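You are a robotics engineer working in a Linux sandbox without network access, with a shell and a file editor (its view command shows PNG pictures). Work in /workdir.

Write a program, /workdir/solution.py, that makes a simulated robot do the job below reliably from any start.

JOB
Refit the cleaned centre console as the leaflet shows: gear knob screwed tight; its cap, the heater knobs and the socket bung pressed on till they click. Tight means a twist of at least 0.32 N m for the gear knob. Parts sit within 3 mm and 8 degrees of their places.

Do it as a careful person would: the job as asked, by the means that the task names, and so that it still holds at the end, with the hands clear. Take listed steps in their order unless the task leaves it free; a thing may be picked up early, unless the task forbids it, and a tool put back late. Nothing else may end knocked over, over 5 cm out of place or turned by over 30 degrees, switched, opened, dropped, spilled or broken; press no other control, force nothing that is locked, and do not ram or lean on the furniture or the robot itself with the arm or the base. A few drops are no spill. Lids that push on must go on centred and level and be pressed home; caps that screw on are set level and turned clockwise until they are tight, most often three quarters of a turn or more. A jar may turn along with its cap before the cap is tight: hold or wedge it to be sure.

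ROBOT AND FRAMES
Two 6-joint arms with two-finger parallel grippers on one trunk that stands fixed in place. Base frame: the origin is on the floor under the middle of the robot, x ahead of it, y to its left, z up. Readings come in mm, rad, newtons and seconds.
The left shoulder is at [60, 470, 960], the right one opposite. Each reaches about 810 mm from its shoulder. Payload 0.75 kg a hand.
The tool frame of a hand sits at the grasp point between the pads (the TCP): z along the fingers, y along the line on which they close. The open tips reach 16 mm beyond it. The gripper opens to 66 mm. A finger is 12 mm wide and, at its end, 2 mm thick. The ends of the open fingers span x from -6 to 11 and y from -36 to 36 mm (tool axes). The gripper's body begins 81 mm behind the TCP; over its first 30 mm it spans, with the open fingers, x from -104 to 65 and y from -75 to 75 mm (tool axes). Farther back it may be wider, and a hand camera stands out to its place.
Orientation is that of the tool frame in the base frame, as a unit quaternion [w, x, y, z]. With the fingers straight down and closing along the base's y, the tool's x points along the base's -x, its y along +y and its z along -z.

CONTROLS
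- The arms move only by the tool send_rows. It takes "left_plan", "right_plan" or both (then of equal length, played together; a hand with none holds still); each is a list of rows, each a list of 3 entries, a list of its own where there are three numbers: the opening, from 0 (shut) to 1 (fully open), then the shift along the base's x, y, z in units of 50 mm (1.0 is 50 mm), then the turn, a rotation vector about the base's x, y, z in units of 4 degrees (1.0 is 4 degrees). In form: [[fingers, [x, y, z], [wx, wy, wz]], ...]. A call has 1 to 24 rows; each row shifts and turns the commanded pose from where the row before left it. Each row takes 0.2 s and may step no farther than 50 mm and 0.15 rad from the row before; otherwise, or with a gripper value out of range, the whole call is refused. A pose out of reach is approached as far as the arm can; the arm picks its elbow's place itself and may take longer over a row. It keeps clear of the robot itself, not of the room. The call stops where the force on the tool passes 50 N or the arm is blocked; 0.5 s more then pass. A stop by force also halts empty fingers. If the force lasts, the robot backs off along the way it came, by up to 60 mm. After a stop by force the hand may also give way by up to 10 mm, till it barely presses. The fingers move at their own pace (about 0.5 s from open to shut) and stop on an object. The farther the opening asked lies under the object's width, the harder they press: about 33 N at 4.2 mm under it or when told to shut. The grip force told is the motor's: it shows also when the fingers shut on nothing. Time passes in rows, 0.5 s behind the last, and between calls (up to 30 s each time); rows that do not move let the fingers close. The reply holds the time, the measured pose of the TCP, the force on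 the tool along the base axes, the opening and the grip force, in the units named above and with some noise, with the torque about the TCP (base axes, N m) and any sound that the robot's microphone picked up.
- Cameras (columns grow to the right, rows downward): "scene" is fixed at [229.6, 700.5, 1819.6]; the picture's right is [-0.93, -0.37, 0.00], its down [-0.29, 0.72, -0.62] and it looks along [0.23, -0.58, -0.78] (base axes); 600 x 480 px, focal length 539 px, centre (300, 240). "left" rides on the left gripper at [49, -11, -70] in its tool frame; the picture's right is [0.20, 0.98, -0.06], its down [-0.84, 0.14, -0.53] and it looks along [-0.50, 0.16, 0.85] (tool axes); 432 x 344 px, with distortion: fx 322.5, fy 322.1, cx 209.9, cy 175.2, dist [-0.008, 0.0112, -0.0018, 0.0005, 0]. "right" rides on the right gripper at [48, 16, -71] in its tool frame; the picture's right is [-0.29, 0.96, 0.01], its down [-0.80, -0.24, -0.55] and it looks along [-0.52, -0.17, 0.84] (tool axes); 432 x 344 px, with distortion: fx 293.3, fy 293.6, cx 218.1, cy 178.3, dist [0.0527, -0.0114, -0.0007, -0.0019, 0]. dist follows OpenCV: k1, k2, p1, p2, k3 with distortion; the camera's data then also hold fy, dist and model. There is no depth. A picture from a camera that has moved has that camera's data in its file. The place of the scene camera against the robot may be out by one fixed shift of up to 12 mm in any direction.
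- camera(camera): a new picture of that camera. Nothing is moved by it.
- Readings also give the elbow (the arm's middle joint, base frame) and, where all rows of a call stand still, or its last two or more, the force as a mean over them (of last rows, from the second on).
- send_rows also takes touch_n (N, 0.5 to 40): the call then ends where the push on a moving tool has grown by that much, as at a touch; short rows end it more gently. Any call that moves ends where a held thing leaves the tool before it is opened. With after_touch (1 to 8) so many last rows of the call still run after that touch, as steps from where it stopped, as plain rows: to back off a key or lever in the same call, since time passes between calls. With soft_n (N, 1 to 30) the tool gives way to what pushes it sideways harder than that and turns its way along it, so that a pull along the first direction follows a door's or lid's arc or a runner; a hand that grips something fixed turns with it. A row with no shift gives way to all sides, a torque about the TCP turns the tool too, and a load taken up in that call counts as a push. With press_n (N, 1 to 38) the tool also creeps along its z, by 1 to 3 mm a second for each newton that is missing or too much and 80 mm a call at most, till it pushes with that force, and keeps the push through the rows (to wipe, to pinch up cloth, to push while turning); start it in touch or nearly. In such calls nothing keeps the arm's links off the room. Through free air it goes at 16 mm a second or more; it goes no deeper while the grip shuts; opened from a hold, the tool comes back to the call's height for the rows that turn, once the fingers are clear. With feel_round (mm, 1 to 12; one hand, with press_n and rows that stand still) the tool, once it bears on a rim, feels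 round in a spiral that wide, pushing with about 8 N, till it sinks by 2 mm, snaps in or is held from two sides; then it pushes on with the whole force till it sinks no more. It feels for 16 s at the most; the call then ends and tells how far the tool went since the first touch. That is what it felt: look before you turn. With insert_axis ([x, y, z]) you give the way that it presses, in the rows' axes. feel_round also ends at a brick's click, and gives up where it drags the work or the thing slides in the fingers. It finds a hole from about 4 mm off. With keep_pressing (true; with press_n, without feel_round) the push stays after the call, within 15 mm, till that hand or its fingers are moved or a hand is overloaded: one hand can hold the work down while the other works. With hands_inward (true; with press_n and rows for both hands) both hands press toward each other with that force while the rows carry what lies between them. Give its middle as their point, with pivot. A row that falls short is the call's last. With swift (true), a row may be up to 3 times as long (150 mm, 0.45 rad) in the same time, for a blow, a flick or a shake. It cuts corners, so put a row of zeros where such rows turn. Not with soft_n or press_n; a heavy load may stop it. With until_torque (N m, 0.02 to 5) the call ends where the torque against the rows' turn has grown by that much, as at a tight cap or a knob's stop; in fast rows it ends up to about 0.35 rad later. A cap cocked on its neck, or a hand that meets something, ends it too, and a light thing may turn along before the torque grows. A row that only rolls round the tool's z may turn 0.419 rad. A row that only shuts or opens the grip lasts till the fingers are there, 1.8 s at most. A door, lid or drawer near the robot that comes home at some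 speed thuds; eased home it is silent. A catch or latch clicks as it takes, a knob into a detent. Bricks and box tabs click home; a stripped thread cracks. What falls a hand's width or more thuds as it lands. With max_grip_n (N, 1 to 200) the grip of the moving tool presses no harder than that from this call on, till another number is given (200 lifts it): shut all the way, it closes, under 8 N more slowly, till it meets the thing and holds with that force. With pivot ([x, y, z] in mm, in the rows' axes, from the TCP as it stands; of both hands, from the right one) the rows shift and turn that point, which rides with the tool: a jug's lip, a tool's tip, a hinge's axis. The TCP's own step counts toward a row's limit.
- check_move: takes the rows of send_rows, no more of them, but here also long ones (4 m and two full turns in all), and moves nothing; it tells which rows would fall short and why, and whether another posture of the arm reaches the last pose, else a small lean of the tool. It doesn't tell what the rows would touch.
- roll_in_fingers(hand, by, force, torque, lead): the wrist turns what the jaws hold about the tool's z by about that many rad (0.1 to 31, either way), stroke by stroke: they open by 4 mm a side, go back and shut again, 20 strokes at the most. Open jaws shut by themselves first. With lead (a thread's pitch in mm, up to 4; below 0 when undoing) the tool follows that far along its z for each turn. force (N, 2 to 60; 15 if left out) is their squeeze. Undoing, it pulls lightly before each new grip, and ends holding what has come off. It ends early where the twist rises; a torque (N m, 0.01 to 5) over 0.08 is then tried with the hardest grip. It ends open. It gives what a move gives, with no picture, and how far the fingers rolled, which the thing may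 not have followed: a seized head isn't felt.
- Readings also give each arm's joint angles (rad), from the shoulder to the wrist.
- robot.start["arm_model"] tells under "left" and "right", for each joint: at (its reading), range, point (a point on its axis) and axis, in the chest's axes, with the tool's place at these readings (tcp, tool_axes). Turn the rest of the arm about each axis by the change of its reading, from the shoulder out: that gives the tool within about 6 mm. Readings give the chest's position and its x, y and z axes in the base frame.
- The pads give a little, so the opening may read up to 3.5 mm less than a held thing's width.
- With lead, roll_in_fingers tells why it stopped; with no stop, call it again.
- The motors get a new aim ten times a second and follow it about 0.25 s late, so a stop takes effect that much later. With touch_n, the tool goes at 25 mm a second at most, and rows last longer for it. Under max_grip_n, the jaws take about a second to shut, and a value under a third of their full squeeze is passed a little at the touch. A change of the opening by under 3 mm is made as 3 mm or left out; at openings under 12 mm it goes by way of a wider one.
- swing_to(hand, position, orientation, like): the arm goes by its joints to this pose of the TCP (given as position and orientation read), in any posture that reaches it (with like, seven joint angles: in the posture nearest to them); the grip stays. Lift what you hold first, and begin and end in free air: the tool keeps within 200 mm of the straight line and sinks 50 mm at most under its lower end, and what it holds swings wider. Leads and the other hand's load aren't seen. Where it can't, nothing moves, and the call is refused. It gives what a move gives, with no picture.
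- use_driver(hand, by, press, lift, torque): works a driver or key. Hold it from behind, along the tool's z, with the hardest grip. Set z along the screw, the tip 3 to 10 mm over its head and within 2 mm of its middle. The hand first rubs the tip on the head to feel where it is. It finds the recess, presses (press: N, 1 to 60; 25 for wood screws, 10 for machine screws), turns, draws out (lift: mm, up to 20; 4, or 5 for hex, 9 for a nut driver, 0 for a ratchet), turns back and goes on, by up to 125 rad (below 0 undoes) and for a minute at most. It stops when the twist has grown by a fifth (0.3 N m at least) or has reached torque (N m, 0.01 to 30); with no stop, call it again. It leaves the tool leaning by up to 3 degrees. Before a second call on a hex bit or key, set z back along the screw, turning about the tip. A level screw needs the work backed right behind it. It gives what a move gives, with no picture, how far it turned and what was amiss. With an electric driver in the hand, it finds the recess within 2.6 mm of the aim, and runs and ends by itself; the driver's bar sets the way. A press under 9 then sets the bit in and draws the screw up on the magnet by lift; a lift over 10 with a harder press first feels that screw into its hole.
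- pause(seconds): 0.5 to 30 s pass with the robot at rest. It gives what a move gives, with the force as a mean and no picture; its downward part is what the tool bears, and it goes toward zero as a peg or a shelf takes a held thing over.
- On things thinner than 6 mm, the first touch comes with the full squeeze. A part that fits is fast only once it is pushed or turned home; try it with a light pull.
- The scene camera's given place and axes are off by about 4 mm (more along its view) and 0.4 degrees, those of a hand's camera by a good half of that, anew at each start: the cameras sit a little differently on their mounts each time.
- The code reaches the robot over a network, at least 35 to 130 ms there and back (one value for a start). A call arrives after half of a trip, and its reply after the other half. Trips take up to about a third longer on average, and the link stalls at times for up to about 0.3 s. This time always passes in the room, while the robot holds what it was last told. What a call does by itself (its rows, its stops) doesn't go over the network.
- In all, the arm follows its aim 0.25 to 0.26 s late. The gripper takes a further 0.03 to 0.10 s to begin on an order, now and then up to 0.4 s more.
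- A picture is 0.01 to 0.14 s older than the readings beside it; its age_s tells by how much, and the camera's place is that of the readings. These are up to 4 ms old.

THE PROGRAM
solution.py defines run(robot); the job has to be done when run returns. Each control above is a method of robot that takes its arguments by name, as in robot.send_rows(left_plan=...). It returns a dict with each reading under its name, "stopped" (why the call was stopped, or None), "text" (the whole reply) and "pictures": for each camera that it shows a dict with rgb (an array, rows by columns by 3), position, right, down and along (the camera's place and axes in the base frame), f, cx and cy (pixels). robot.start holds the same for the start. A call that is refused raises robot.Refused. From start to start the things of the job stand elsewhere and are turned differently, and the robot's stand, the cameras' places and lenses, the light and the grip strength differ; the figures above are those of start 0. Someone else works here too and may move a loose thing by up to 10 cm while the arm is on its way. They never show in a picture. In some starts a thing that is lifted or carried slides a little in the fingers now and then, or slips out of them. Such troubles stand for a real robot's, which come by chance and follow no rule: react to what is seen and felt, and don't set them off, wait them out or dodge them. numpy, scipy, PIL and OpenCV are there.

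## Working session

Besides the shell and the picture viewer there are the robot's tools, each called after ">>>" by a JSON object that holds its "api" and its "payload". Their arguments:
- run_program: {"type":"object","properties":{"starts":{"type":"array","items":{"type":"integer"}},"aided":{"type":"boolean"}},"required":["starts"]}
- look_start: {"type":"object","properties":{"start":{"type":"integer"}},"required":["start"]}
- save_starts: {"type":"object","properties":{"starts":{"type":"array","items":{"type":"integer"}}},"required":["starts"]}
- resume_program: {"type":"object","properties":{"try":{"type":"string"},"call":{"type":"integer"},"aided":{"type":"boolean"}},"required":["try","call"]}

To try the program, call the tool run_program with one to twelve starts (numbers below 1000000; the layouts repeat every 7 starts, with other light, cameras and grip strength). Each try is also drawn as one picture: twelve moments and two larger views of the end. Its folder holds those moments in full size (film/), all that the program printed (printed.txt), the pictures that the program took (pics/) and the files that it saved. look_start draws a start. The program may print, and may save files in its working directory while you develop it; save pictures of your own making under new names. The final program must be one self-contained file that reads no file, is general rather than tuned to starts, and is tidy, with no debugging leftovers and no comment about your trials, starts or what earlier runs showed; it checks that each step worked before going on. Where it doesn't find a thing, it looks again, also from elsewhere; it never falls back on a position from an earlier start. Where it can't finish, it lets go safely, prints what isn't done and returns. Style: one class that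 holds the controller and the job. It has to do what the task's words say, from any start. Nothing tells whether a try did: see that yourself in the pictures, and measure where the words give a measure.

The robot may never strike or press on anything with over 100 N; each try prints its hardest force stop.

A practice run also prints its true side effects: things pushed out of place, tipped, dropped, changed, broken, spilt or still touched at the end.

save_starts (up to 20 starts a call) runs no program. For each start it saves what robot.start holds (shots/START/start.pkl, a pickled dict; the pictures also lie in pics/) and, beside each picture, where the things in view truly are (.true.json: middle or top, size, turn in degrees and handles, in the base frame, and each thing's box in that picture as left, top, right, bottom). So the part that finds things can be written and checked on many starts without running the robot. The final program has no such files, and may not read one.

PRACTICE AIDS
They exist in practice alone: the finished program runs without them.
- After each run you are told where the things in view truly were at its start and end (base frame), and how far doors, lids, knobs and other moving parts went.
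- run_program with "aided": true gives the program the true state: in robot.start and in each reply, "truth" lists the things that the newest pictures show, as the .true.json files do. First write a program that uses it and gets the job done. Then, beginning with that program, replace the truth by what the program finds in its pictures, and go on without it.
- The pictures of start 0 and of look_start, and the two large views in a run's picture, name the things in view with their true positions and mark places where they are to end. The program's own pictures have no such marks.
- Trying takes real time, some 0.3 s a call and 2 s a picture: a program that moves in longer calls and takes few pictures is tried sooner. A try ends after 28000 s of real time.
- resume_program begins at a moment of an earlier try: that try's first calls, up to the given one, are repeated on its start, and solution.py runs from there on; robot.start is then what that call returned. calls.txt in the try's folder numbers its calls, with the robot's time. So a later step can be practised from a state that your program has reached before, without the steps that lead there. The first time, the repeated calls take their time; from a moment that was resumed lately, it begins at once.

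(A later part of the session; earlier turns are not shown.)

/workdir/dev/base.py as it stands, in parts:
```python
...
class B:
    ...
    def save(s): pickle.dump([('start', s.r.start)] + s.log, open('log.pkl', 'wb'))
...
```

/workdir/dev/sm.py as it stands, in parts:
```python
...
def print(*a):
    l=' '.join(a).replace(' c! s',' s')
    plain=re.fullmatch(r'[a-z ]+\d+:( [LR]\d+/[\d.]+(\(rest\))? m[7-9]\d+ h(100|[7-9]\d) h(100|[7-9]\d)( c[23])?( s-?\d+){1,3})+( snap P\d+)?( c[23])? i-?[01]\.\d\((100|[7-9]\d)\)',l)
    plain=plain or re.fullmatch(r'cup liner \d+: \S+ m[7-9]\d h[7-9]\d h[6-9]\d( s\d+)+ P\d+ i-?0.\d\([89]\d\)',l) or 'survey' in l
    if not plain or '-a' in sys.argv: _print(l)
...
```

>>> {"api": "run_program", "payload": {"starts": [41001,41002,41003,41004,41005,41006,41007,41008,41009,41010,41011,41012], "aided": false}}

```text
start 41001: the program ran to its end; ended at 1500 s after 1178 calls; force stops 0; side effects: none; picture: runs/060_start41001/film.png
truly, at the start (base frame, mm): centre console middle [584.0, -61.0, 803.0], turned -88.0 degrees; red switch middle [415.0, 225.0, 755.0], turned -100.0 degrees; blue switch middle [364.0, 31.0, 755.0], turned -50.0 degrees; white switch middle [478.0, 332.0, 755.0], turned -52.0 degrees; orange switch middle [317.0, 90.0, 755.0], turned -109.0 degrees; yellow switch middle [420.0, 319.0, 755.0], turned -87.0 degrees; green switch middle [309.0, 242.0, 755.0], turned -79.0 degrees; cup liner middle [477.0, -387.0, 766.0], turned -85.0 degrees; cup liner middle [543.0, -533.0, 766.0], turned -80.0 degrees; coin holder middle [662.0, -495.0, 756.0], turned -74.0 degrees; gear gaiter middle [602.0, -405.0, 769.0], turned -73.0 degrees; gaiter collar middle [681.0, 296.0, 746.0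], turned -103.0 degrees; gear knob middle [743.0, -304.0, 765.0], turned -68.0 degrees; knob cap middle [673.0, -346.0, 749.0], turned -90.0 degrees; heater knob middle [557.0, 239.0, 751.0], turned -44.0 degrees; heater knob middle [475.0, 240.0, 751.0], turned -80.0 degrees
truly, at the end (base frame, mm): centre console middle [589.0, -61.0, 803.0], turned -88.0 degrees; red switch middle [541.0, 55.0, 787.0], turned -88.0 degrees; blue switch middle [585.0, 57.0, 787.0], turned -88.0 degrees; white switch middle [629.0, 58.0, 787.0], turned -88.0 degrees; orange switch middle [546.0, -107.0, 787.0], turned -88.0 degrees; yellow switch middle [590.0, -105.0, 787.0], turned -88.0 degrees; green switch middle [634.0, -104.0, 787.0], turned -88.0 degrees; cup liner middle [552.0, -174.0, 776.0], turned -70.0 degrees; cup liner middle [632.0, -172.0, 776.0], turned 24.0 degrees; coin holder middle [595.0, -240.0, 786.0], turned -88.0 degrees; gear gaiter middle [588.0, -24.0, 811.0], turned -88.0 degrees; gaiter collar middle [587.0, -25.0, 844.0], turned -88.0 degrees; gear knob middle [588.0, -24.0, 874.0], turned -175.0 degrees; knob cap middle [588.0, -24.0, 901.0], turned -105.0 degrees; heater knob middle [530.0, 115.0, 799.0], turned -59.0 degrees; heater knob middle [636.0, 118.0, 799.0], turned 10.0 degrees

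start 41002: the program ran to its end; ended at 1802 s after 1395 calls; force stops 0; side effects: none; picture: runs/060_start41002/film.png
truly, at the start (base frame, mm): centre console middle [522.0, -181.0, 791.0], turned -97.0 degrees; red switch middle [495.0, 214.0, 748.0], turned -105.0 degrees; blue switch middle [420.0, 96.0, 748.0], turned -105.0 degrees; green switch middle [418.0, 150.0, 748.0], turned -90.0 degrees; orange switch middle [513.0, 100.0, 748.0], turned -92.0 degrees; yellow switch middle [481.0, 318.0, 748.0], turned -94.0 degrees; white switch middle [617.0, 313.0, 748.0], turned -129.0 degrees; cup liner middle [369.0, -329.0, 758.0], turned -71.0 degrees; cup liner middle [361.0, -419.0, 758.0], turned -81.0 degrees; coin holder middle [512.0, -556.0, 749.0], turned -101.0 degrees; gear gaiter middle [470.0, -457.0, 761.0], turned -87.0 degrees; gaiter collar middle [740.0, 256.0, 740.0], turned -99.0 degrees; gear knob middle [625.0, -442.0, 757.0], turned -112.0 degrees; knob cap middle [726.0, -423.0, 742.0], turned -79.0 degrees; heater knob middle [550.0, 194.0, 745.0], turned -93.0 degrees; heater knob middle [550.0, 248.0, 745.0], turned -77.0 degrees
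truly, at the end (base frame, mm): centre console middle [516.0, -182.0, 791.0], turned -97.0 degrees; red switch middle [489.0, -71.0, 777.0], turned -97.0 degrees; blue switch middle [528.0, -76.0, 777.0], turned -97.0 degrees; green switch middle [568.0, -81.0, 777.0], turned -97.0 degrees; orange switch middle [472.0, -216.0, 777.0], turned -97.0 degrees; yellow switch middle [512.0, -221.0, 777.0], turned -97.0 degrees; cup liner middle [540.0, -284.0, 767.0], turned -71.0 degrees; cup liner middle [469.0, -276.0, 767.0], turned -66.0 degrees; coin holder middle [499.0, -341.0, 776.0], turned -97.0 degrees; gear gaiter middle [520.0, -149.0, 798.0], turned -96.0 degrees; gaiter collar middle [520.0, -149.0, 828.0], turned -66.0 degrees; gear knob middle [520.0, -149.0, 855.0], turned 154.0 degrees; knob cap middle [520.0, -149.0, 878.0], turned -33.0 degrees; heater knob middle [487.0, -18.0, 788.0], turned -153.0 degrees; heater knob middle [581.0, -29.0, 788.0], turned -152.0 degrees; socket bung middle [534.0, -23.0, 777.0], turned -131.0 degrees

start 41003: the program ran to its end; ended at 1436 s after 1149 calls; force stops 0; side effects: none; picture: runs/060_start41003/film.png
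truly, at the start (base frame, mm): centre console middle [521.0, -13.0, 800.0], turned -101.0 degrees; red switch middle [483.0, 301.0, 755.0], turned -80.0 degrees; blue switch middle [365.0, 231.0, 755.0], turned -118.0 degrees; green switch middle [384.0, 312.0, 755.0], turned -123.0 degrees; orange switch middle [415.0, 217.0, 755.0], turned -96.0 degrees; white switch middle [503.0, 344.0, 755.0], turned -81.0 degrees; yellow switch middle [414.0, 414.0, 755.0], turned -79.0 degrees; cup liner middle [493.0, -314.0, 766.0], turned -74.0 degrees; cup liner middle [506.0, -438.0, 766.0], turned -46.0 degrees; coin holder middle [619.0, -435.0, 756.0], turned -90.0 degrees; gear gaiter middle [587.0, -311.0, 769.0], turned -81.0 degrees; gaiter collar middle [647.0, 392.0, 747.0], turned -94.0 degrees; gear knob middle [686.0, -283.0, 765.0], turned -115.0 degrees; knob cap middle [675.0, -363.0, 750.0], turned -101.0 degrees; heater knob middle [678.0, 161.0, 752.0], turned -48.0 degrees; heater knob middle [586.0, 262.0, 752.0], turned -66.0 degrees
truly, at the end (base frame, mm): centre console middle [520.0, -14.0, 800.0], turned -101.0 degrees; red switch middle [500.0, 100.0, 785.0], turned -101.0 degrees; blue switch middle [540.0, 93.0, 785.0], turned -101.0 degrees; green switch middle [580.0, 85.0, 785.0], turned -101.0 degrees; orange switch middle [473.0, -47.0, 785.0], turned -101.0 degrees; white switch middle [513.0, -53.0, 785.0], turned -101.0 degrees; yellow switch middle [553.0, -61.0, 785.0], turned -101.0 degrees; cup liner middle [538.0, -120.0, 774.0], turned -59.0 degrees; cup liner middle [465.0, -107.0, 774.0], turned -16.0 degrees; coin holder middle [490.0, -175.0, 784.0], turned -101.0 degrees; gear gaiter middle [527.0, 20.0, 806.0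], turned -101.0 degrees; gaiter collar middle [526.0, 19.0, 837.0], turned -82.0 degrees; gear knob middle [526.0, 20.0, 864.0], turned 75.0 degrees; knob cap middle [526.0, 20.0, 889.0], turned -115.0 degrees; heater knob middle [597.0, 137.0, 796.0], turned -91.0 degrees; heater knob middle [502.0, 155.0, 796.0], turned -81.0 degrees

start 41004: the program ran to its end; ended at 1370 s after 1078 calls; force stops 0; side effects: none; picture: runs/060_start41004/film.png
truly, at the start (base frame, mm): centre console middle [497.0, -20.0, 805.0], turned -91.0 degrees; red switch middle [423.0, 317.0, 761.0], turned -93.0 degrees; blue switch middle [360.0, 195.0, 761.0], turned -85.0 degrees; green switch middle [377.0, 373.0, 761.0], turned -73.0 degrees; orange switch middle [449.0, 256.0, 761.0], turned -83.0 degrees; white switch middle [461.0, 412.0, 761.0], turned -102.0 degrees; yellow switch middle [384.0, 453.0, 761.0], turned -110.0 degrees; cup liner middle [435.0, -297.0, 771.0], turned -97.0 degrees; cup liner middle [437.0, -403.0, 771.0], turned -79.0 degrees; coin holder middle [589.0, -416.0, 762.0], turned -103.0 degrees; gear gaiter middle [558.0, -323.0, 774.0], turned -76.0 degrees; gaiter collar middle [619.0, 451.0, 753.0], turned -57.0 degrees; gear knob middle [665.0, -291.0, 770.0], turned -88.0 degrees; knob cap middle [733.0, -366.0, 755.0], turned -99.0 degrees; heater knob middle [541.0, 326.0, 758.0], turned -88.0 degrees; heater knob middle [541.0, 407.0, 758.0], turned -66.0 degrees
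truly, at the end (base frame, mm): centre console middle [496.0, -21.0, 805.0], turned -91.0 degrees; red switch middle [456.0, 88.0, 791.0], turned -91.0 degrees; blue switch middle [497.0, 88.0, 791.0], turned -91.0 degrees; green switch middle [537.0, 87.0, 791.0], turned -91.0 degrees; orange switch middle [455.0, -61.0, 791.0], turned -91.0 degrees; white switch middle [495.0, -61.0, 791.0], turned -91.0 degrees; yellow switch middle [536.0, -62.0, 791.0], turned -91.0 degrees; cup liner middle [458.0, -123.0, 780.0], turned -82.0 degrees; cup liner middle [531.0, -124.0, 780.0], turned -49.0 degrees; coin holder middle [495.0, -185.0, 790.0], turned -91.0 degrees; gear gaiter middle [496.0, 14.0, 812.0], turned -91.0 degrees; gaiter collar middle [496.0, 13.0, 843.0], turned -152.0 degrees; gear knob middle [496.0, 13.0, 870.0], turned -121.0 degrees; knob cap middle [496.0, 13.0, 895.0], turned -52.0 degrees; heater knob middle [449.0, 143.0, 802.0], turned -103.0 degrees; heater knob middle [546.0, 142.0, 802.0], turned -95.0 degrees

start 41005: the program ran to its end; ended at 1706 s after 1268 calls; force stops 1, the hardest at 50 N; side effects: none; picture: runs/060_start41005/film.png
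truly, at the start (base frame, mm): centre console middle [533.0, -30.0, 785.0], turned -69.0 degrees; red switch middle [468.0, 206.0, 742.0], turned -73.0 degrees; blue switch middle [380.0, 196.0, 742.0], turned -72.0 degrees; green switch middle [403.0, 279.0, 742.0], turned -90.0 degrees; orange switch middle [320.0, 217.0, 742.0], turned -73.0 degrees; white switch middle [280.0, 336.0, 742.0], turned -113.0 degrees; yellow switch middle [332.0, 343.0, 742.0], turned -44.0 degrees; cup liner middle [410.0, -238.0, 753.0], turned -56.0 degrees; cup liner middle [479.0, -333.0, 753.0], turned -49.0 degrees; coin holder middle [572.0, -411.0, 743.0], turned -46.0 degrees; gear gaiter middle [572.0, -288.0, 755.0], turned -58.0 degrees; gaiter collar middle [668.0, 382.0, 735.0], turned -70.0 degrees; gear knob middle [675.0, -252.0, 752.0], turned -99.0 degrees; knob cap middle [744.0, -391.0, 737.0], turned -107.0 degrees; heater knob middle [523.0, 309.0, 740.0], turned -83.0 degrees; heater knob middle [570.0, 346.0, 740.0], turned -102.0 degrees
truly, at the end (base frame, mm): centre console middle [563.0, -15.0, 785.0], turned -70.0 degrees; red switch middle [490.0, 69.0, 771.0], turned -70.0 degrees; blue switch middle [527.0, 83.0, 771.0], turned -69.0 degrees; green switch middle [563.0, 97.0, 771.0], turned -70.0 degrees; orange switch middle [540.0, -65.0, 771.0], turned -70.0 degrees; white switch middle [577.0, -52.0, 771.0], turned -69.0 degrees; yellow switch middle [614.0, -38.0, 771.0], turned -70.0 degrees; cup liner middle [630.0, -94.0, 761.0], turned -135.0 degrees; cup liner middle [564.0, -119.0, 761.0], turned -36.0 degrees; coin holder middle [618.0, -163.0, 770.0], turned -70.0 degrees; gear gaiter middle [552.0, 16.0, 792.0], turned -70.0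 degrees; gaiter collar middle [552.0, 16.0, 822.0], turned -83.0 degrees; gear knob middle [552.0, 16.0, 848.0], turned 76.0 degrees; knob cap middle [552.0, 16.0, 871.0], turned -63.0 degrees; heater knob middle [552.0, 148.0, 782.0], turned -99.0 degrees; heater knob middle [465.0, 116.0, 782.0], turned -117.0 degrees

start 41006: the program ran to its end; ended at 1469 s after 1139 calls; force stops 0; side effects: none; picture: runs/060_start41006/film.png
truly, at the start (base frame, mm): centre console middle [547.0, -70.0, 805.0], turned -80.0 degrees; red switch middle [545.0, 271.0, 755.0], turned -105.0 degrees; blue switch middle [446.0, 196.0, 755.0], turned -82.0 degrees; yellow switch middle [451.0, 373.0, 755.0], turned -102.0 degrees; orange switch middle [515.0, 212.0, 755.0], turned -132.0 degrees; green switch middle [519.0, 332.0, 755.0], turned -91.0 degrees; white switch middle [487.0, 259.0, 755.0], turned -85.0 degrees; cup liner middle [488.0, -359.0, 767.0], turned -78.0 degrees; cup liner middle [411.0, -478.0, 767.0], turned -82.0 degrees; coin holder middle [538.0, -497.0, 757.0], turned -74.0 degrees; gear gaiter middle [605.0, -371.0, 771.0], turned -100.0 degrees; gaiter collar middle [746.0, 319.0, 747.0], turned -89.0 degrees; gear knob middle [731.0, -341.0, 766.0], turned -93.0 degrees; knob cap middle [705.0, -502.0, 749.0], turned -100.0 degrees; heater knob middle [642.0, 216.0, 752.0], turned -97.0 degrees; heater knob middle [620.0, 314.0, 752.0], turned -83.0 degrees
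truly, at the end (base frame, mm): centre console middle [547.0, -70.0, 805.0], turned -80.0 degrees; red switch middle [482.0, 41.0, 789.0], turned -80.0 degrees; blue switch middle [526.0, 49.0, 789.0], turned -80.0 degrees; yellow switch middle [571.0, 57.0, 789.0], turned -80.0 degrees; orange switch middle [510.0, -122.0, 789.0], turned -80.0 degrees; green switch middle [555.0, -114.0, 789.0], turned -80.0 degrees; white switch middle [599.0, -106.0, 789.0], turned -80.0 degrees; cup liner middle [526.0, -188.0, 777.0], turned -63.0 degrees; cup liner middle [606.0, -175.0, 777.0], turned 9.0 degrees; coin holder middle [578.0, -249.0, 788.0], turned -80.0 degrees; gear gaiter middle [541.0, -32.0, 813.0], turned -80.0 degrees; gaiter collar middle [541.0, -33.0, 847.0], turned -118.0 degrees; gear knob middle [540.0, -33.0, 877.0], turned -178.0 degrees; knob cap middle [540.0, -33.0, 904.0], turned -40.0 degrees; heater knob middle [569.0, 118.0, 801.0], turned -111.0 degrees; heater knob middle [462.0, 100.0, 801.0], turned -113.0 degrees

start 41007: the program ran to its end; ended at 1432 s after 1135 calls; force stops 0; side effects: none; picture: runs/060_start41007/film.png
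truly, at the start (base frame, mm): centre console middle [504.0, -127.0, 789.0], turned -76.0 degrees; red switch middle [351.0, 226.0, 743.0], turned -100.0 degrees; blue switch middle [277.0, 12.0, 743.0], turned -88.0 degrees; yellow switch middle [360.0, 342.0, 743.0], turned -91.0 degrees; orange switch middle [253.0, 59.0, 743.0], turned -126.0 degrees; green switch middle [316.0, 84.0, 743.0], turned -124.0 degrees; white switch middle [307.0, 281.0, 743.0], turned -97.0 degrees; cup liner middle [373.0, -375.0, 754.0], turned -84.0 degrees; cup liner middle [423.0, -473.0, 754.0], turned -51.0 degrees; coin holder middle [608.0, -531.0, 744.0], turned -64.0 degrees; gear gaiter middle [548.0, -406.0, 757.0], turned -70.0 degrees; gaiter collar middle [599.0, 325.0, 735.0], turned -51.0 degrees; gear knob middle [723.0, -258.0, 753.0], turned -103.0 degrees; knob cap middle [722.0, -393.0, 738.0], turned -93.0 degrees; heater knob middle [429.0, 133.0, 740.0], turned -87.0 degrees; heater knob middle [446.0, 207.0, 740.0], turned -114.0 degrees
truly, at the end (base frame, mm): centre console middle [504.0, -132.0, 789.0], turned -79.0 degrees; red switch middle [442.0, -31.0, 774.0], turned -79.0 degrees; blue switch middle [483.0, -23.0, 774.0], turned -79.0 degrees; yellow switch middle [524.0, -16.0, 774.0], turned -79.0 degrees; orange switch middle [471.0, -180.0, 774.0], turned -79.0 degrees; green switch middle [511.0, -172.0, 774.0], turned -79.0 degrees; white switch middle [552.0, -164.0, 774.0], turned -79.0 degrees; cup liner middle [486.0, -240.0, 764.0], turned -73.0 degrees; cup liner middle [559.0, -226.0, 763.0], turned -25.0 degrees; coin holder middle [536.0, -296.0, 773.0], turned -79.0 degrees; gear gaiter middle [497.0, -98.0, 795.0], turned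 -79.0 degrees; gaiter collar middle [497.0, -98.0, 827.0], turned -4.0 degrees; gear knob middle [497.0, -98.0, 854.0], turned 39.0 degrees; knob cap middle [497.0, -98.0, 879.0], turned -66.0 degrees; heater knob middle [424.0, 22.0, 785.0], turned -88.0 degrees; heater knob middle [521.0, 40.0, 785.0], turned -151.0 degrees

start 41008: the program ran to its end; ended at 1588 s after 1226 calls; force stops 0; side effects: none; picture: runs/060_start41008/film.png
truly, at the start (base frame, mm): centre console middle [584.0, -61.0, 803.0], turned -88.0 degrees; red switch middle [415.0, 225.0, 755.0], turned -100.0 degrees; blue switch middle [364.0, 31.0, 755.0], turned -50.0 degrees; white switch middle [478.0, 332.0, 755.0], turned -52.0 degrees; orange switch middle [317.0, 90.0, 755.0], turned -109.0 degrees; yellow switch middle [420.0, 319.0, 755.0], turned -87.0 degrees; green switch middle [309.0, 242.0, 755.0], turned -79.0 degrees; cup liner middle [477.0, -387.0, 766.0], turned -85.0 degrees; cup liner middle [543.0, -533.0, 766.0], turned -80.0 degrees; coin holder middle [662.0, -495.0, 756.0], turned -74.0 degrees; gear gaiter middle [602.0, -405.0, 769.0], turned -73.0 degrees; gaiter collar middle [681.0, 296.0, 746.0], turned -103.0 degrees; gear knob middle [743.0, -304.0, 765.0], turned -68.0 degrees; knob cap middle [673.0, -346.0, 749.0], turned -90.0 degrees; heater knob middle [557.0, 239.0, 751.0], turned -44.0 degrees; heater knob middle [475.0, 240.0, 751.0], turned -80.0 degrees
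truly, at the end (base frame, mm): centre console middle [585.0, -63.0, 803.0], turned -88.0 degrees; red switch middle [537.0, 55.0, 787.0], turned -88.0 degrees; blue switch middle [581.0, 56.0, 787.0], turned -88.0 degrees; white switch middle [625.0, 57.0, 787.0], turned -88.0 degrees; orange switch middle [542.0, -108.0, 787.0], turned -88.0 degrees; yellow switch middle [586.0, -107.0, 787.0], turned -88.0 degrees; green switch middle [630.0, -105.0, 787.0], turned -88.0 degrees; cup liner middle [547.0, -175.0, 776.0], turned -70.0 degrees; cup liner middle [628.0, -172.0, 776.0], turned 25.0 degrees; coin holder middle [591.0, -241.0, 786.0], turned -88.0 degrees; gear gaiter middle [583.0, -25.0, 811.0], turned -88.0 degrees; gaiter collar middle [583.0, -25.0, 844.0], turned -89.0 degrees; gear knob middle [584.0, -26.0, 874.0], turned -178.0 degrees; knob cap middle [584.0, -26.0, 901.0], turned -106.0 degrees; heater knob middle [633.0, 117.0, 799.0], turned 16.0 degrees; heater knob middle [527.0, 114.0, 799.0], turned -95.0 degrees

start 41009: the program ran to its end; ended at 1763 s after 1391 calls; force stops 0; side effects: none; picture: runs/060_start41009/film.png
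truly, at the start (base frame, mm): centre console middle [522.0, -181.0, 791.0], turned -97.0 degrees; red switch middle [495.0, 214.0, 748.0], turned -105.0 degrees; blue switch middle [420.0, 96.0, 748.0], turned -105.0 degrees; green switch middle [418.0, 150.0, 748.0], turned -90.0 degrees; orange switch middle [513.0, 100.0, 748.0], turned -92.0 degrees; yellow switch middle [481.0, 318.0, 748.0], turned -94.0 degrees; white switch middle [617.0, 313.0, 748.0], turned -129.0 degrees; cup liner middle [369.0, -329.0, 758.0], turned -71.0 degrees; cup liner middle [361.0, -419.0, 758.0], turned -81.0 degrees; coin holder middle [512.0, -556.0, 749.0], turned -101.0 degrees; gear gaiter middle [470.0, -457.0, 761.0], turned -87.0 degrees; gear knob middle [625.0, -442.0, 757.0], turned -112.0 degrees; knob cap middle [726.0, -423.0, 742.0], turned -79.0 degrees; heater knob middle [550.0, 194.0, 745.0], turned -93.0 degrees; heater knob middle [550.0, 248.0, 745.0], turned -77.0 degrees
truly, at the end (base frame, mm): centre console middle [515.0, -180.0, 791.0], turned -97.0 degrees; orange switch middle [471.0, -215.0, 777.0], turned -97.0 degrees; yellow switch middle [510.0, -219.0, 777.0], turned -97.0 degrees; cup liner middle [468.0, -275.0, 767.0], turned -70.0 degrees; cup liner middle [539.0, -283.0, 767.0], turned -66.0 degrees; coin holder middle [496.0, -340.0, 776.0], turned -97.0 degrees; gear gaiter middle [519.0, -147.0, 798.0], turned -97.0 degrees; gaiter collar middle [519.0, -148.0, 828.0], turned 144.0 degrees; gear knob middle [519.0, -147.0, 855.0], turned 154.0 degrees; knob cap middle [519.0, -147.0, 878.0], turned -48.0 degrees

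start 41010: the program ran to its end; ended at 1551 s after 1254 calls; force stops 0; side effects: none; picture: runs/060_start41010/film.png
truly, at the start (base frame, mm): centre console middle [521.0, -13.0, 800.0], turned -101.0 degrees; red switch middle [483.0, 301.0, 755.0], turned -80.0 degrees; blue switch middle [365.0, 231.0, 755.0], turned -118.0 degrees; green switch middle [384.0, 312.0, 755.0], turned -123.0 degrees; orange switch middle [415.0, 217.0, 755.0], turned -96.0 degrees; white switch middle [503.0, 344.0, 755.0], turned -81.0 degrees; yellow switch middle [414.0, 414.0, 755.0], turned -79.0 degrees; cup liner middle [493.0, -314.0, 766.0], turned -74.0 degrees; cup liner middle [506.0, -438.0, 766.0], turned -46.0 degrees; coin holder middle [619.0, -435.0, 756.0], turned -90.0 degrees; gear gaiter middle [587.0, -311.0, 769.0], turned -81.0 degrees; gaiter collar middle [647.0, 392.0, 747.0], turned -94.0 degrees; gear knob middle [686.0, -283.0, 765.0], turned -115.0 degrees; knob cap middle [675.0, -363.0, 750.0], turned -101.0 degrees; heater knob middle [678.0, 161.0, 752.0], turned -48.0 degrees; heater knob middle [586.0, 262.0, 752.0], turned -66.0 degrees
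truly, at the end (base frame, mm): centre console middle [521.0, -13.0, 800.0], turned -101.0 degrees; red switch middle [501.0, 101.0, 785.0], turned -101.0 degrees; blue switch middle [541.0, 93.0, 785.0], turned -100.0 degrees; green switch middle [581.0, 86.0, 785.0], turned -101.0 degrees; orange switch middle [474.0, -46.0, 785.0], turned -101.0 degrees; white switch middle [514.0, -53.0, 785.0], turned -101.0 degrees; yellow switch middle [553.0, -60.0, 785.0], turned -100.0 degrees; cup liner middle [466.0, -106.0, 775.0], turned -59.0 degrees; cup liner middle [539.0, -120.0, 775.0], turned -16.0 degrees; coin holder middle [492.0, -175.0, 784.0], turned -101.0 degrees; gear gaiter middle [528.0, 20.0, 806.0], turned -101.0 degrees; gaiter collar middle [528.0, 20.0, 837.0], turned -80.0 degrees; gear knob middle [527.0, 20.0, 864.0], turned 77.0 degrees; knob cap middle [527.0, 20.0, 889.0], turned -116.0 degrees; heater knob middle [598.0, 138.0, 796.0], turned -89.0 degrees; heater knob middle [503.0, 156.0, 796.0], turned -81.0 degrees

start 41011: the program ran to its end; ended at 1548 s after 1262 calls; force stops 0; side effects: none; picture: runs/060_start41011/film.png
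truly, at the start (base frame, mm): centre console middle [497.0, -20.0, 805.0], turned -91.0 degrees; red switch middle [423.0, 317.0, 761.0], turned -93.0 degrees; blue switch middle [360.0, 195.0, 761.0], turned -85.0 degrees; green switch middle [377.0, 373.0, 761.0], turned -73.0 degrees; orange switch middle [449.0, 256.0, 761.0], turned -83.0 degrees; white switch middle [461.0, 412.0, 761.0], turned -102.0 degrees; yellow switch middle [384.0, 453.0, 761.0], turned -110.0 degrees; cup liner middle [435.0, -297.0, 771.0], turned -97.0 degrees; cup liner middle [437.0, -403.0, 771.0], turned -79.0 degrees; coin holder middle [589.0, -416.0, 762.0], turned -103.0 degrees; gear gaiter middle [558.0, -323.0, 774.0], turned -76.0 degrees; gaiter collar middle [619.0, 451.0, 753.0], turned -57.0 degrees; gear knob middle [665.0, -291.0, 770.0], turned -88.0 degrees; knob cap middle [733.0, -366.0, 755.0], turned -99.0 degrees; heater knob middle [541.0, 326.0, 758.0], turned -88.0 degrees; heater knob middle [541.0, 407.0, 758.0], turned -66.0 degrees
truly, at the end (base frame, mm): centre console middle [502.0, -20.0, 805.0], turned -92.0 degrees; red switch middle [464.0, 90.0, 791.0], turned -92.0 degrees; green switch middle [545.0, 88.0, 791.0], turned -92.0 degrees; orange switch middle [460.0, -60.0, 791.0], turned -91.0 degrees; white switch middle [500.0, -61.0, 791.0], turned -91.0 degrees; yellow switch middle [541.0, -62.0, 791.0], turned -92.0 degrees; cup liner middle [462.0, -121.0, 781.0], turned -82.0 degrees; cup liner middle [535.0, -123.0, 781.0], turned -50.0 degrees; coin holder middle [498.0, -184.0, 790.0], turned -92.0 degrees; gear gaiter middle [502.0, 14.0, 812.0], turned -92.0 degrees; gaiter collar middle [502.0, 14.0, 843.0], turned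 -153.0 degrees; gear knob middle [502.0, 14.0, 870.0], turned -103.0 degrees; knob cap middle [502.0, 14.0, 895.0], turned -54.0 degrees; heater knob middle [457.0, 144.0, 802.0], turned -104.0 degrees; heater knob middle [555.0, 142.0, 802.0], turned -106.0 degrees; socket bung middle [506.0, 143.0, 791.0], turned -77.0 degrees

start 41012: the program ran to its end; ended at 1638 s after 1244 calls; force stops 0; side effects: none; picture: runs/060_start41012/film.png
truly, at the start (base frame, mm): centre console middle [533.0, -30.0, 785.0], turned -69.0 degrees; red switch middle [468.0, 206.0, 742.0], turned -73.0 degrees; blue switch middle [380.0, 196.0, 742.0], turned -72.0 degrees; green switch middle [403.0, 279.0, 742.0], turned -90.0 degrees; orange switch middle [320.0, 217.0, 742.0], turned -73.0 degrees; white switch middle [280.0, 336.0, 742.0], turned -113.0 degrees; yellow switch middle [332.0, 343.0, 742.0], turned -44.0 degrees; cup liner middle [410.0, -238.0, 753.0], turned -56.0 degrees; cup liner middle [479.0, -333.0, 753.0], turned -49.0 degrees; coin holder middle [572.0, -411.0, 743.0], turned -46.0 degrees; gear gaiter middle [572.0, -288.0, 755.0], turned -58.0 degrees; gaiter collar middle [668.0, 382.0, 735.0], turned -70.0 degrees; gear knob middle [675.0, -252.0, 752.0], turned -99.0 degrees; knob cap middle [744.0, -391.0, 737.0], turned -107.0 degrees; heater knob middle [523.0, 309.0, 740.0], turned -83.0 degrees; heater knob middle [570.0, 346.0, 740.0], turned -102.0 degrees
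truly, at the end (base frame, mm): centre console middle [546.0, -33.0, 785.0], turned -69.0 degrees; red switch middle [472.0, 50.0, 771.0], turned -69.0 degrees; blue switch middle [509.0, 64.0, 771.0], turned -69.0 degrees; green switch middle [545.0, 79.0, 771.0], turned -69.0 degrees; orange switch middle [524.0, -84.0, 771.0], turned -69.0 degrees; white switch middle [561.0, -69.0, 771.0], turned -69.0 degrees; yellow switch middle [597.0, -55.0, 771.0], turned -69.0 degrees; cup liner middle [548.0, -137.0, 762.0], turned -57.0 degrees; cup liner middle [615.0, -112.0, 761.0], turned -112.0 degrees; coin holder middle [604.0, -181.0, 770.0], turned -69.0 degrees; gear gaiter middle [535.0, -3.0, 792.0], turned -69.0 degrees; gaiter collar middle [535.0, -3.0, 822.0], turned -70.0 degrees; gear knob middle [534.0, -3.0, 848.0], turned 70.0 degrees; knob cap middle [534.0, -3.0, 871.0], turned -68.0 degrees; heater knob middle [446.0, 96.0, 782.0], turned -116.0 degrees; socket bung middle [490.0, 113.0, 772.0], turned -128.0 degrees
```

```bash
cd /workdir && cmp solution.py tmp/final_v14.py && echo same && wc solution.py && grep -n "open(\|pickle\|imwrite\|truth\|np.save\|np.load" solution.py; ls runs | tail -14; for s in runs/060_*; do echo "== $s"; cat $s/printed.txt | tail -5; done; ls runs/060_start41005
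```

```text
same
  2089  14012 112858 solution.py
059_start3105
059_start3107
060_start41001
060_start41002
060_start41003
060_start41004
060_start41005
060_start41006
060_start41007
060_start41008
060_start41009
060_start41010
060_start41011
060_start41012
== runs/060_start41001
== runs/060_start41002
== runs/060_start41003
== runs/060_start41004
== runs/060_start41005
== runs/060_start41006
== runs/060_start41007
== runs/060_start41008
== runs/060_start41009
== runs/060_start41010
== runs/060_start41011
== runs/060_start41012
calls.txt
film
film.png
pics
printed.txt
solution.py
```

View /workdir/runs/060_start41009/film.png

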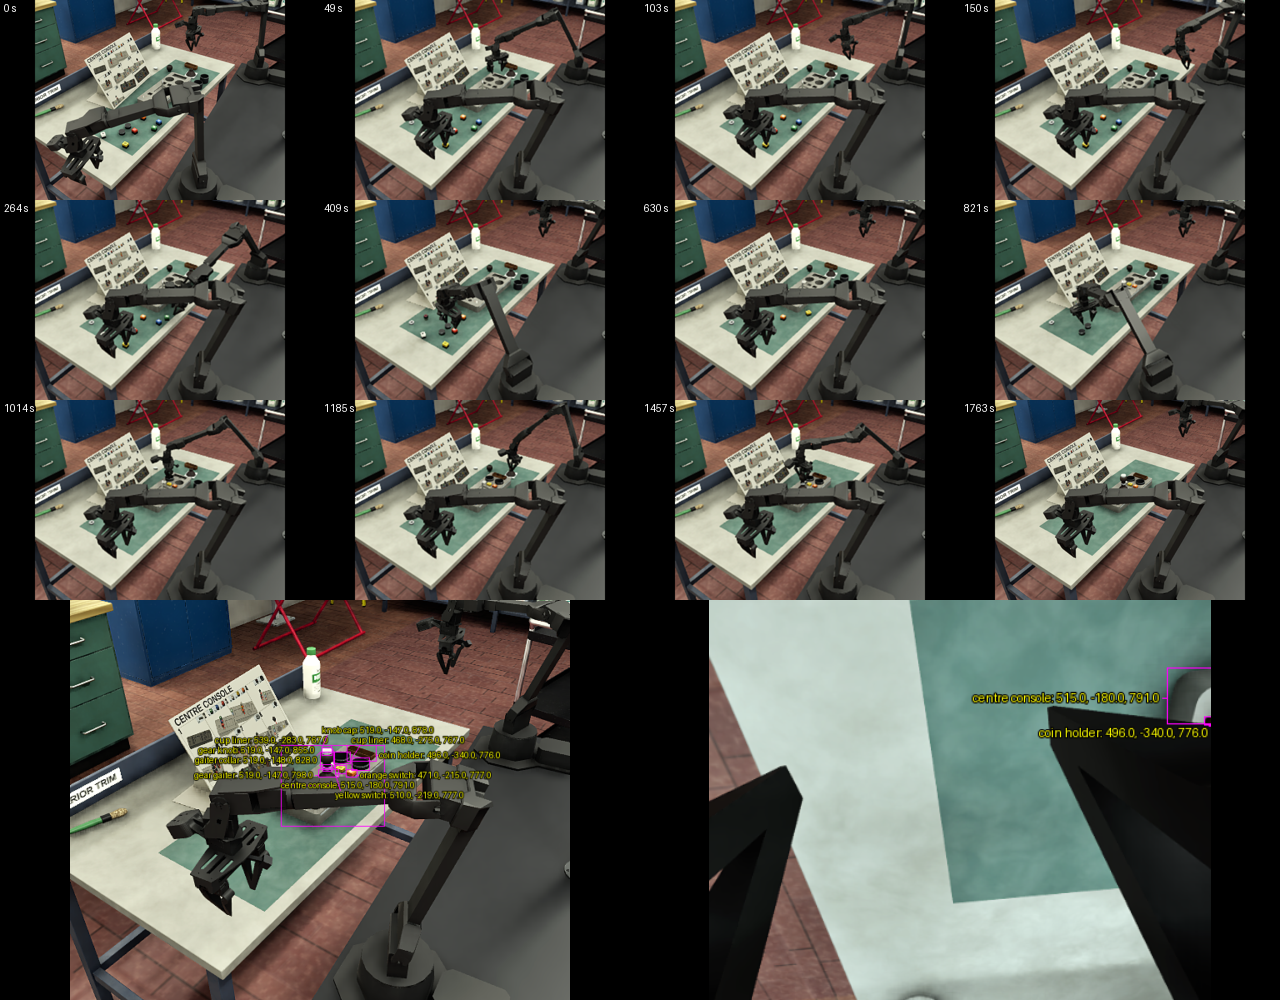

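View /workdir/runs/060_start41005/film.png

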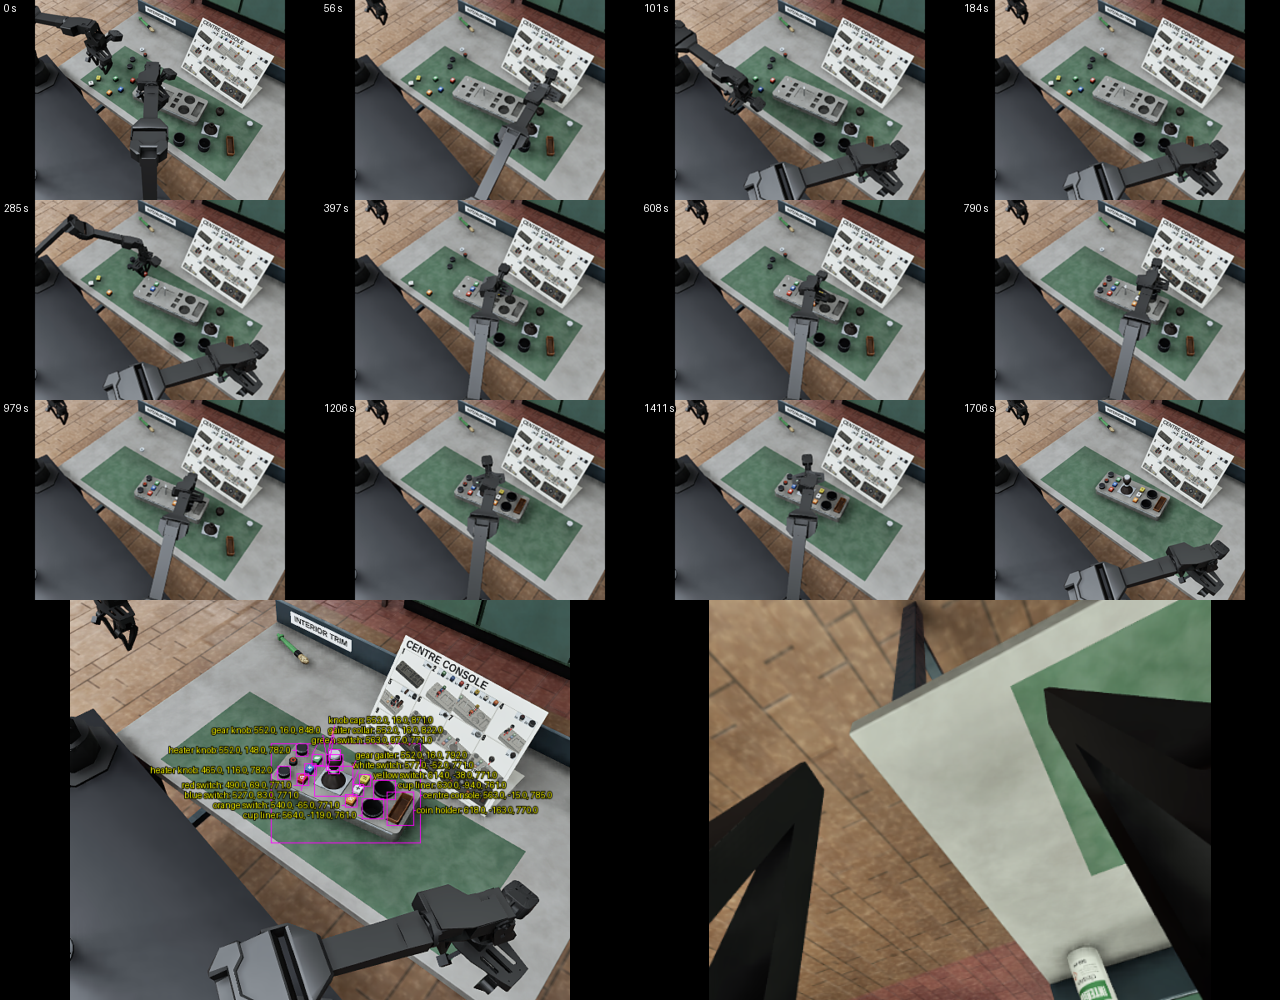

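```bash
cd /workdir && python - <<'E'
import glob
from PIL import Image, ImageDraw
fs=sorted(glob.glob('runs/060_start41009/pics/*.png'),key=lambda f:int(f.split('/')[-1].split('_')[0]))
print(len(fs),[f.split('/')[-1] for f in fs[-12:]])
W=Image.new('RGB',(432*4,344*3))
for i,f in enumerate(fs[-12:]):
    im=Image.open(f).convert('RGB').resize((432,344)); ImageDraw.Draw(im).text((4,4),f.split('/')[-1],fill=(255,255,0))
    W.paste(im,(432*(i%4),344*(i//4)))
W.save('tmp/last_41009.png')
E
grep -n -i "force\b.*stop\|stopped" runs/060_start41005/calls.txt | cut -c1-200 | head -20; wc -l runs/060_start41005/calls.txt; head -5 runs/060_start41005/calls.txt | cut -c1-200
```

```text
154 ['1319_right.png', '1334_right.png', '1348_right.png', '1362_right.png', '1375_right.png', '1391_right.png', '1405_right.png', '1414_right.png', '1416_right.png', '1425_right.png', '1428_right.png', '1453_right.png']
1268 runs/060_start41005/calls.txt
1 4.4 s send_rows
2 8.7 s send_rows
3 8.8 s camera
4 15.2 s send_rows
5 15.4 s camera
```

View /workdir/tmp/last_41009.png

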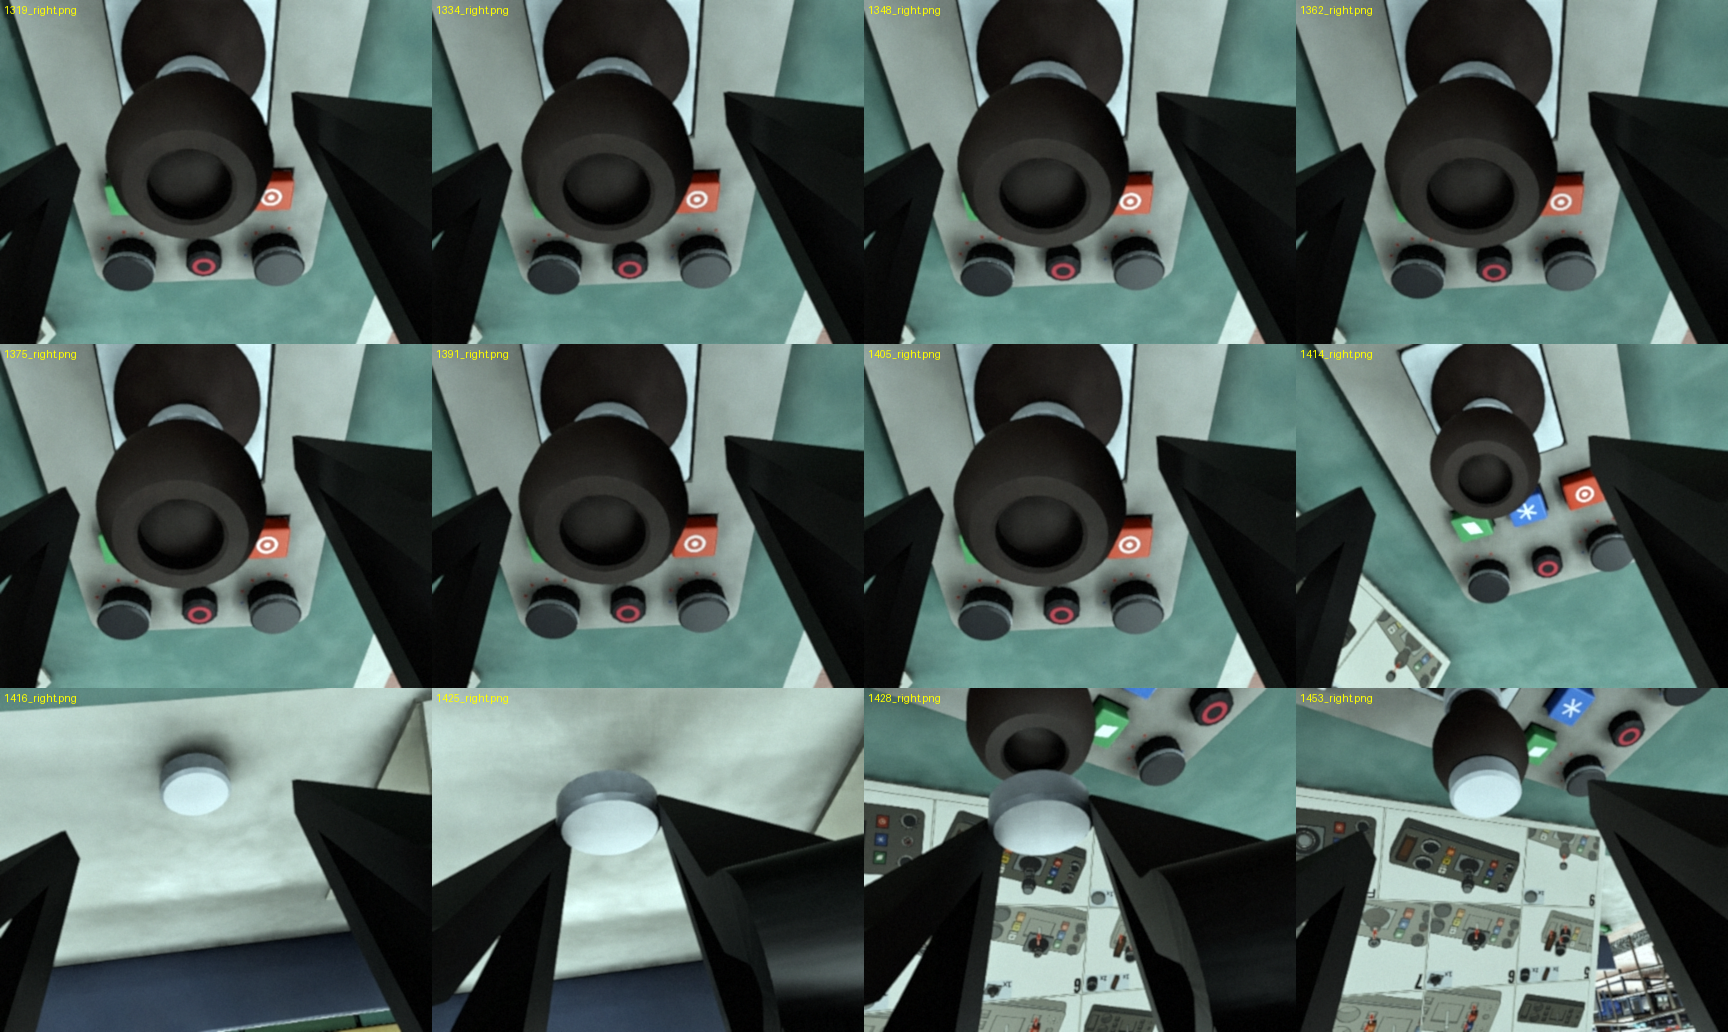

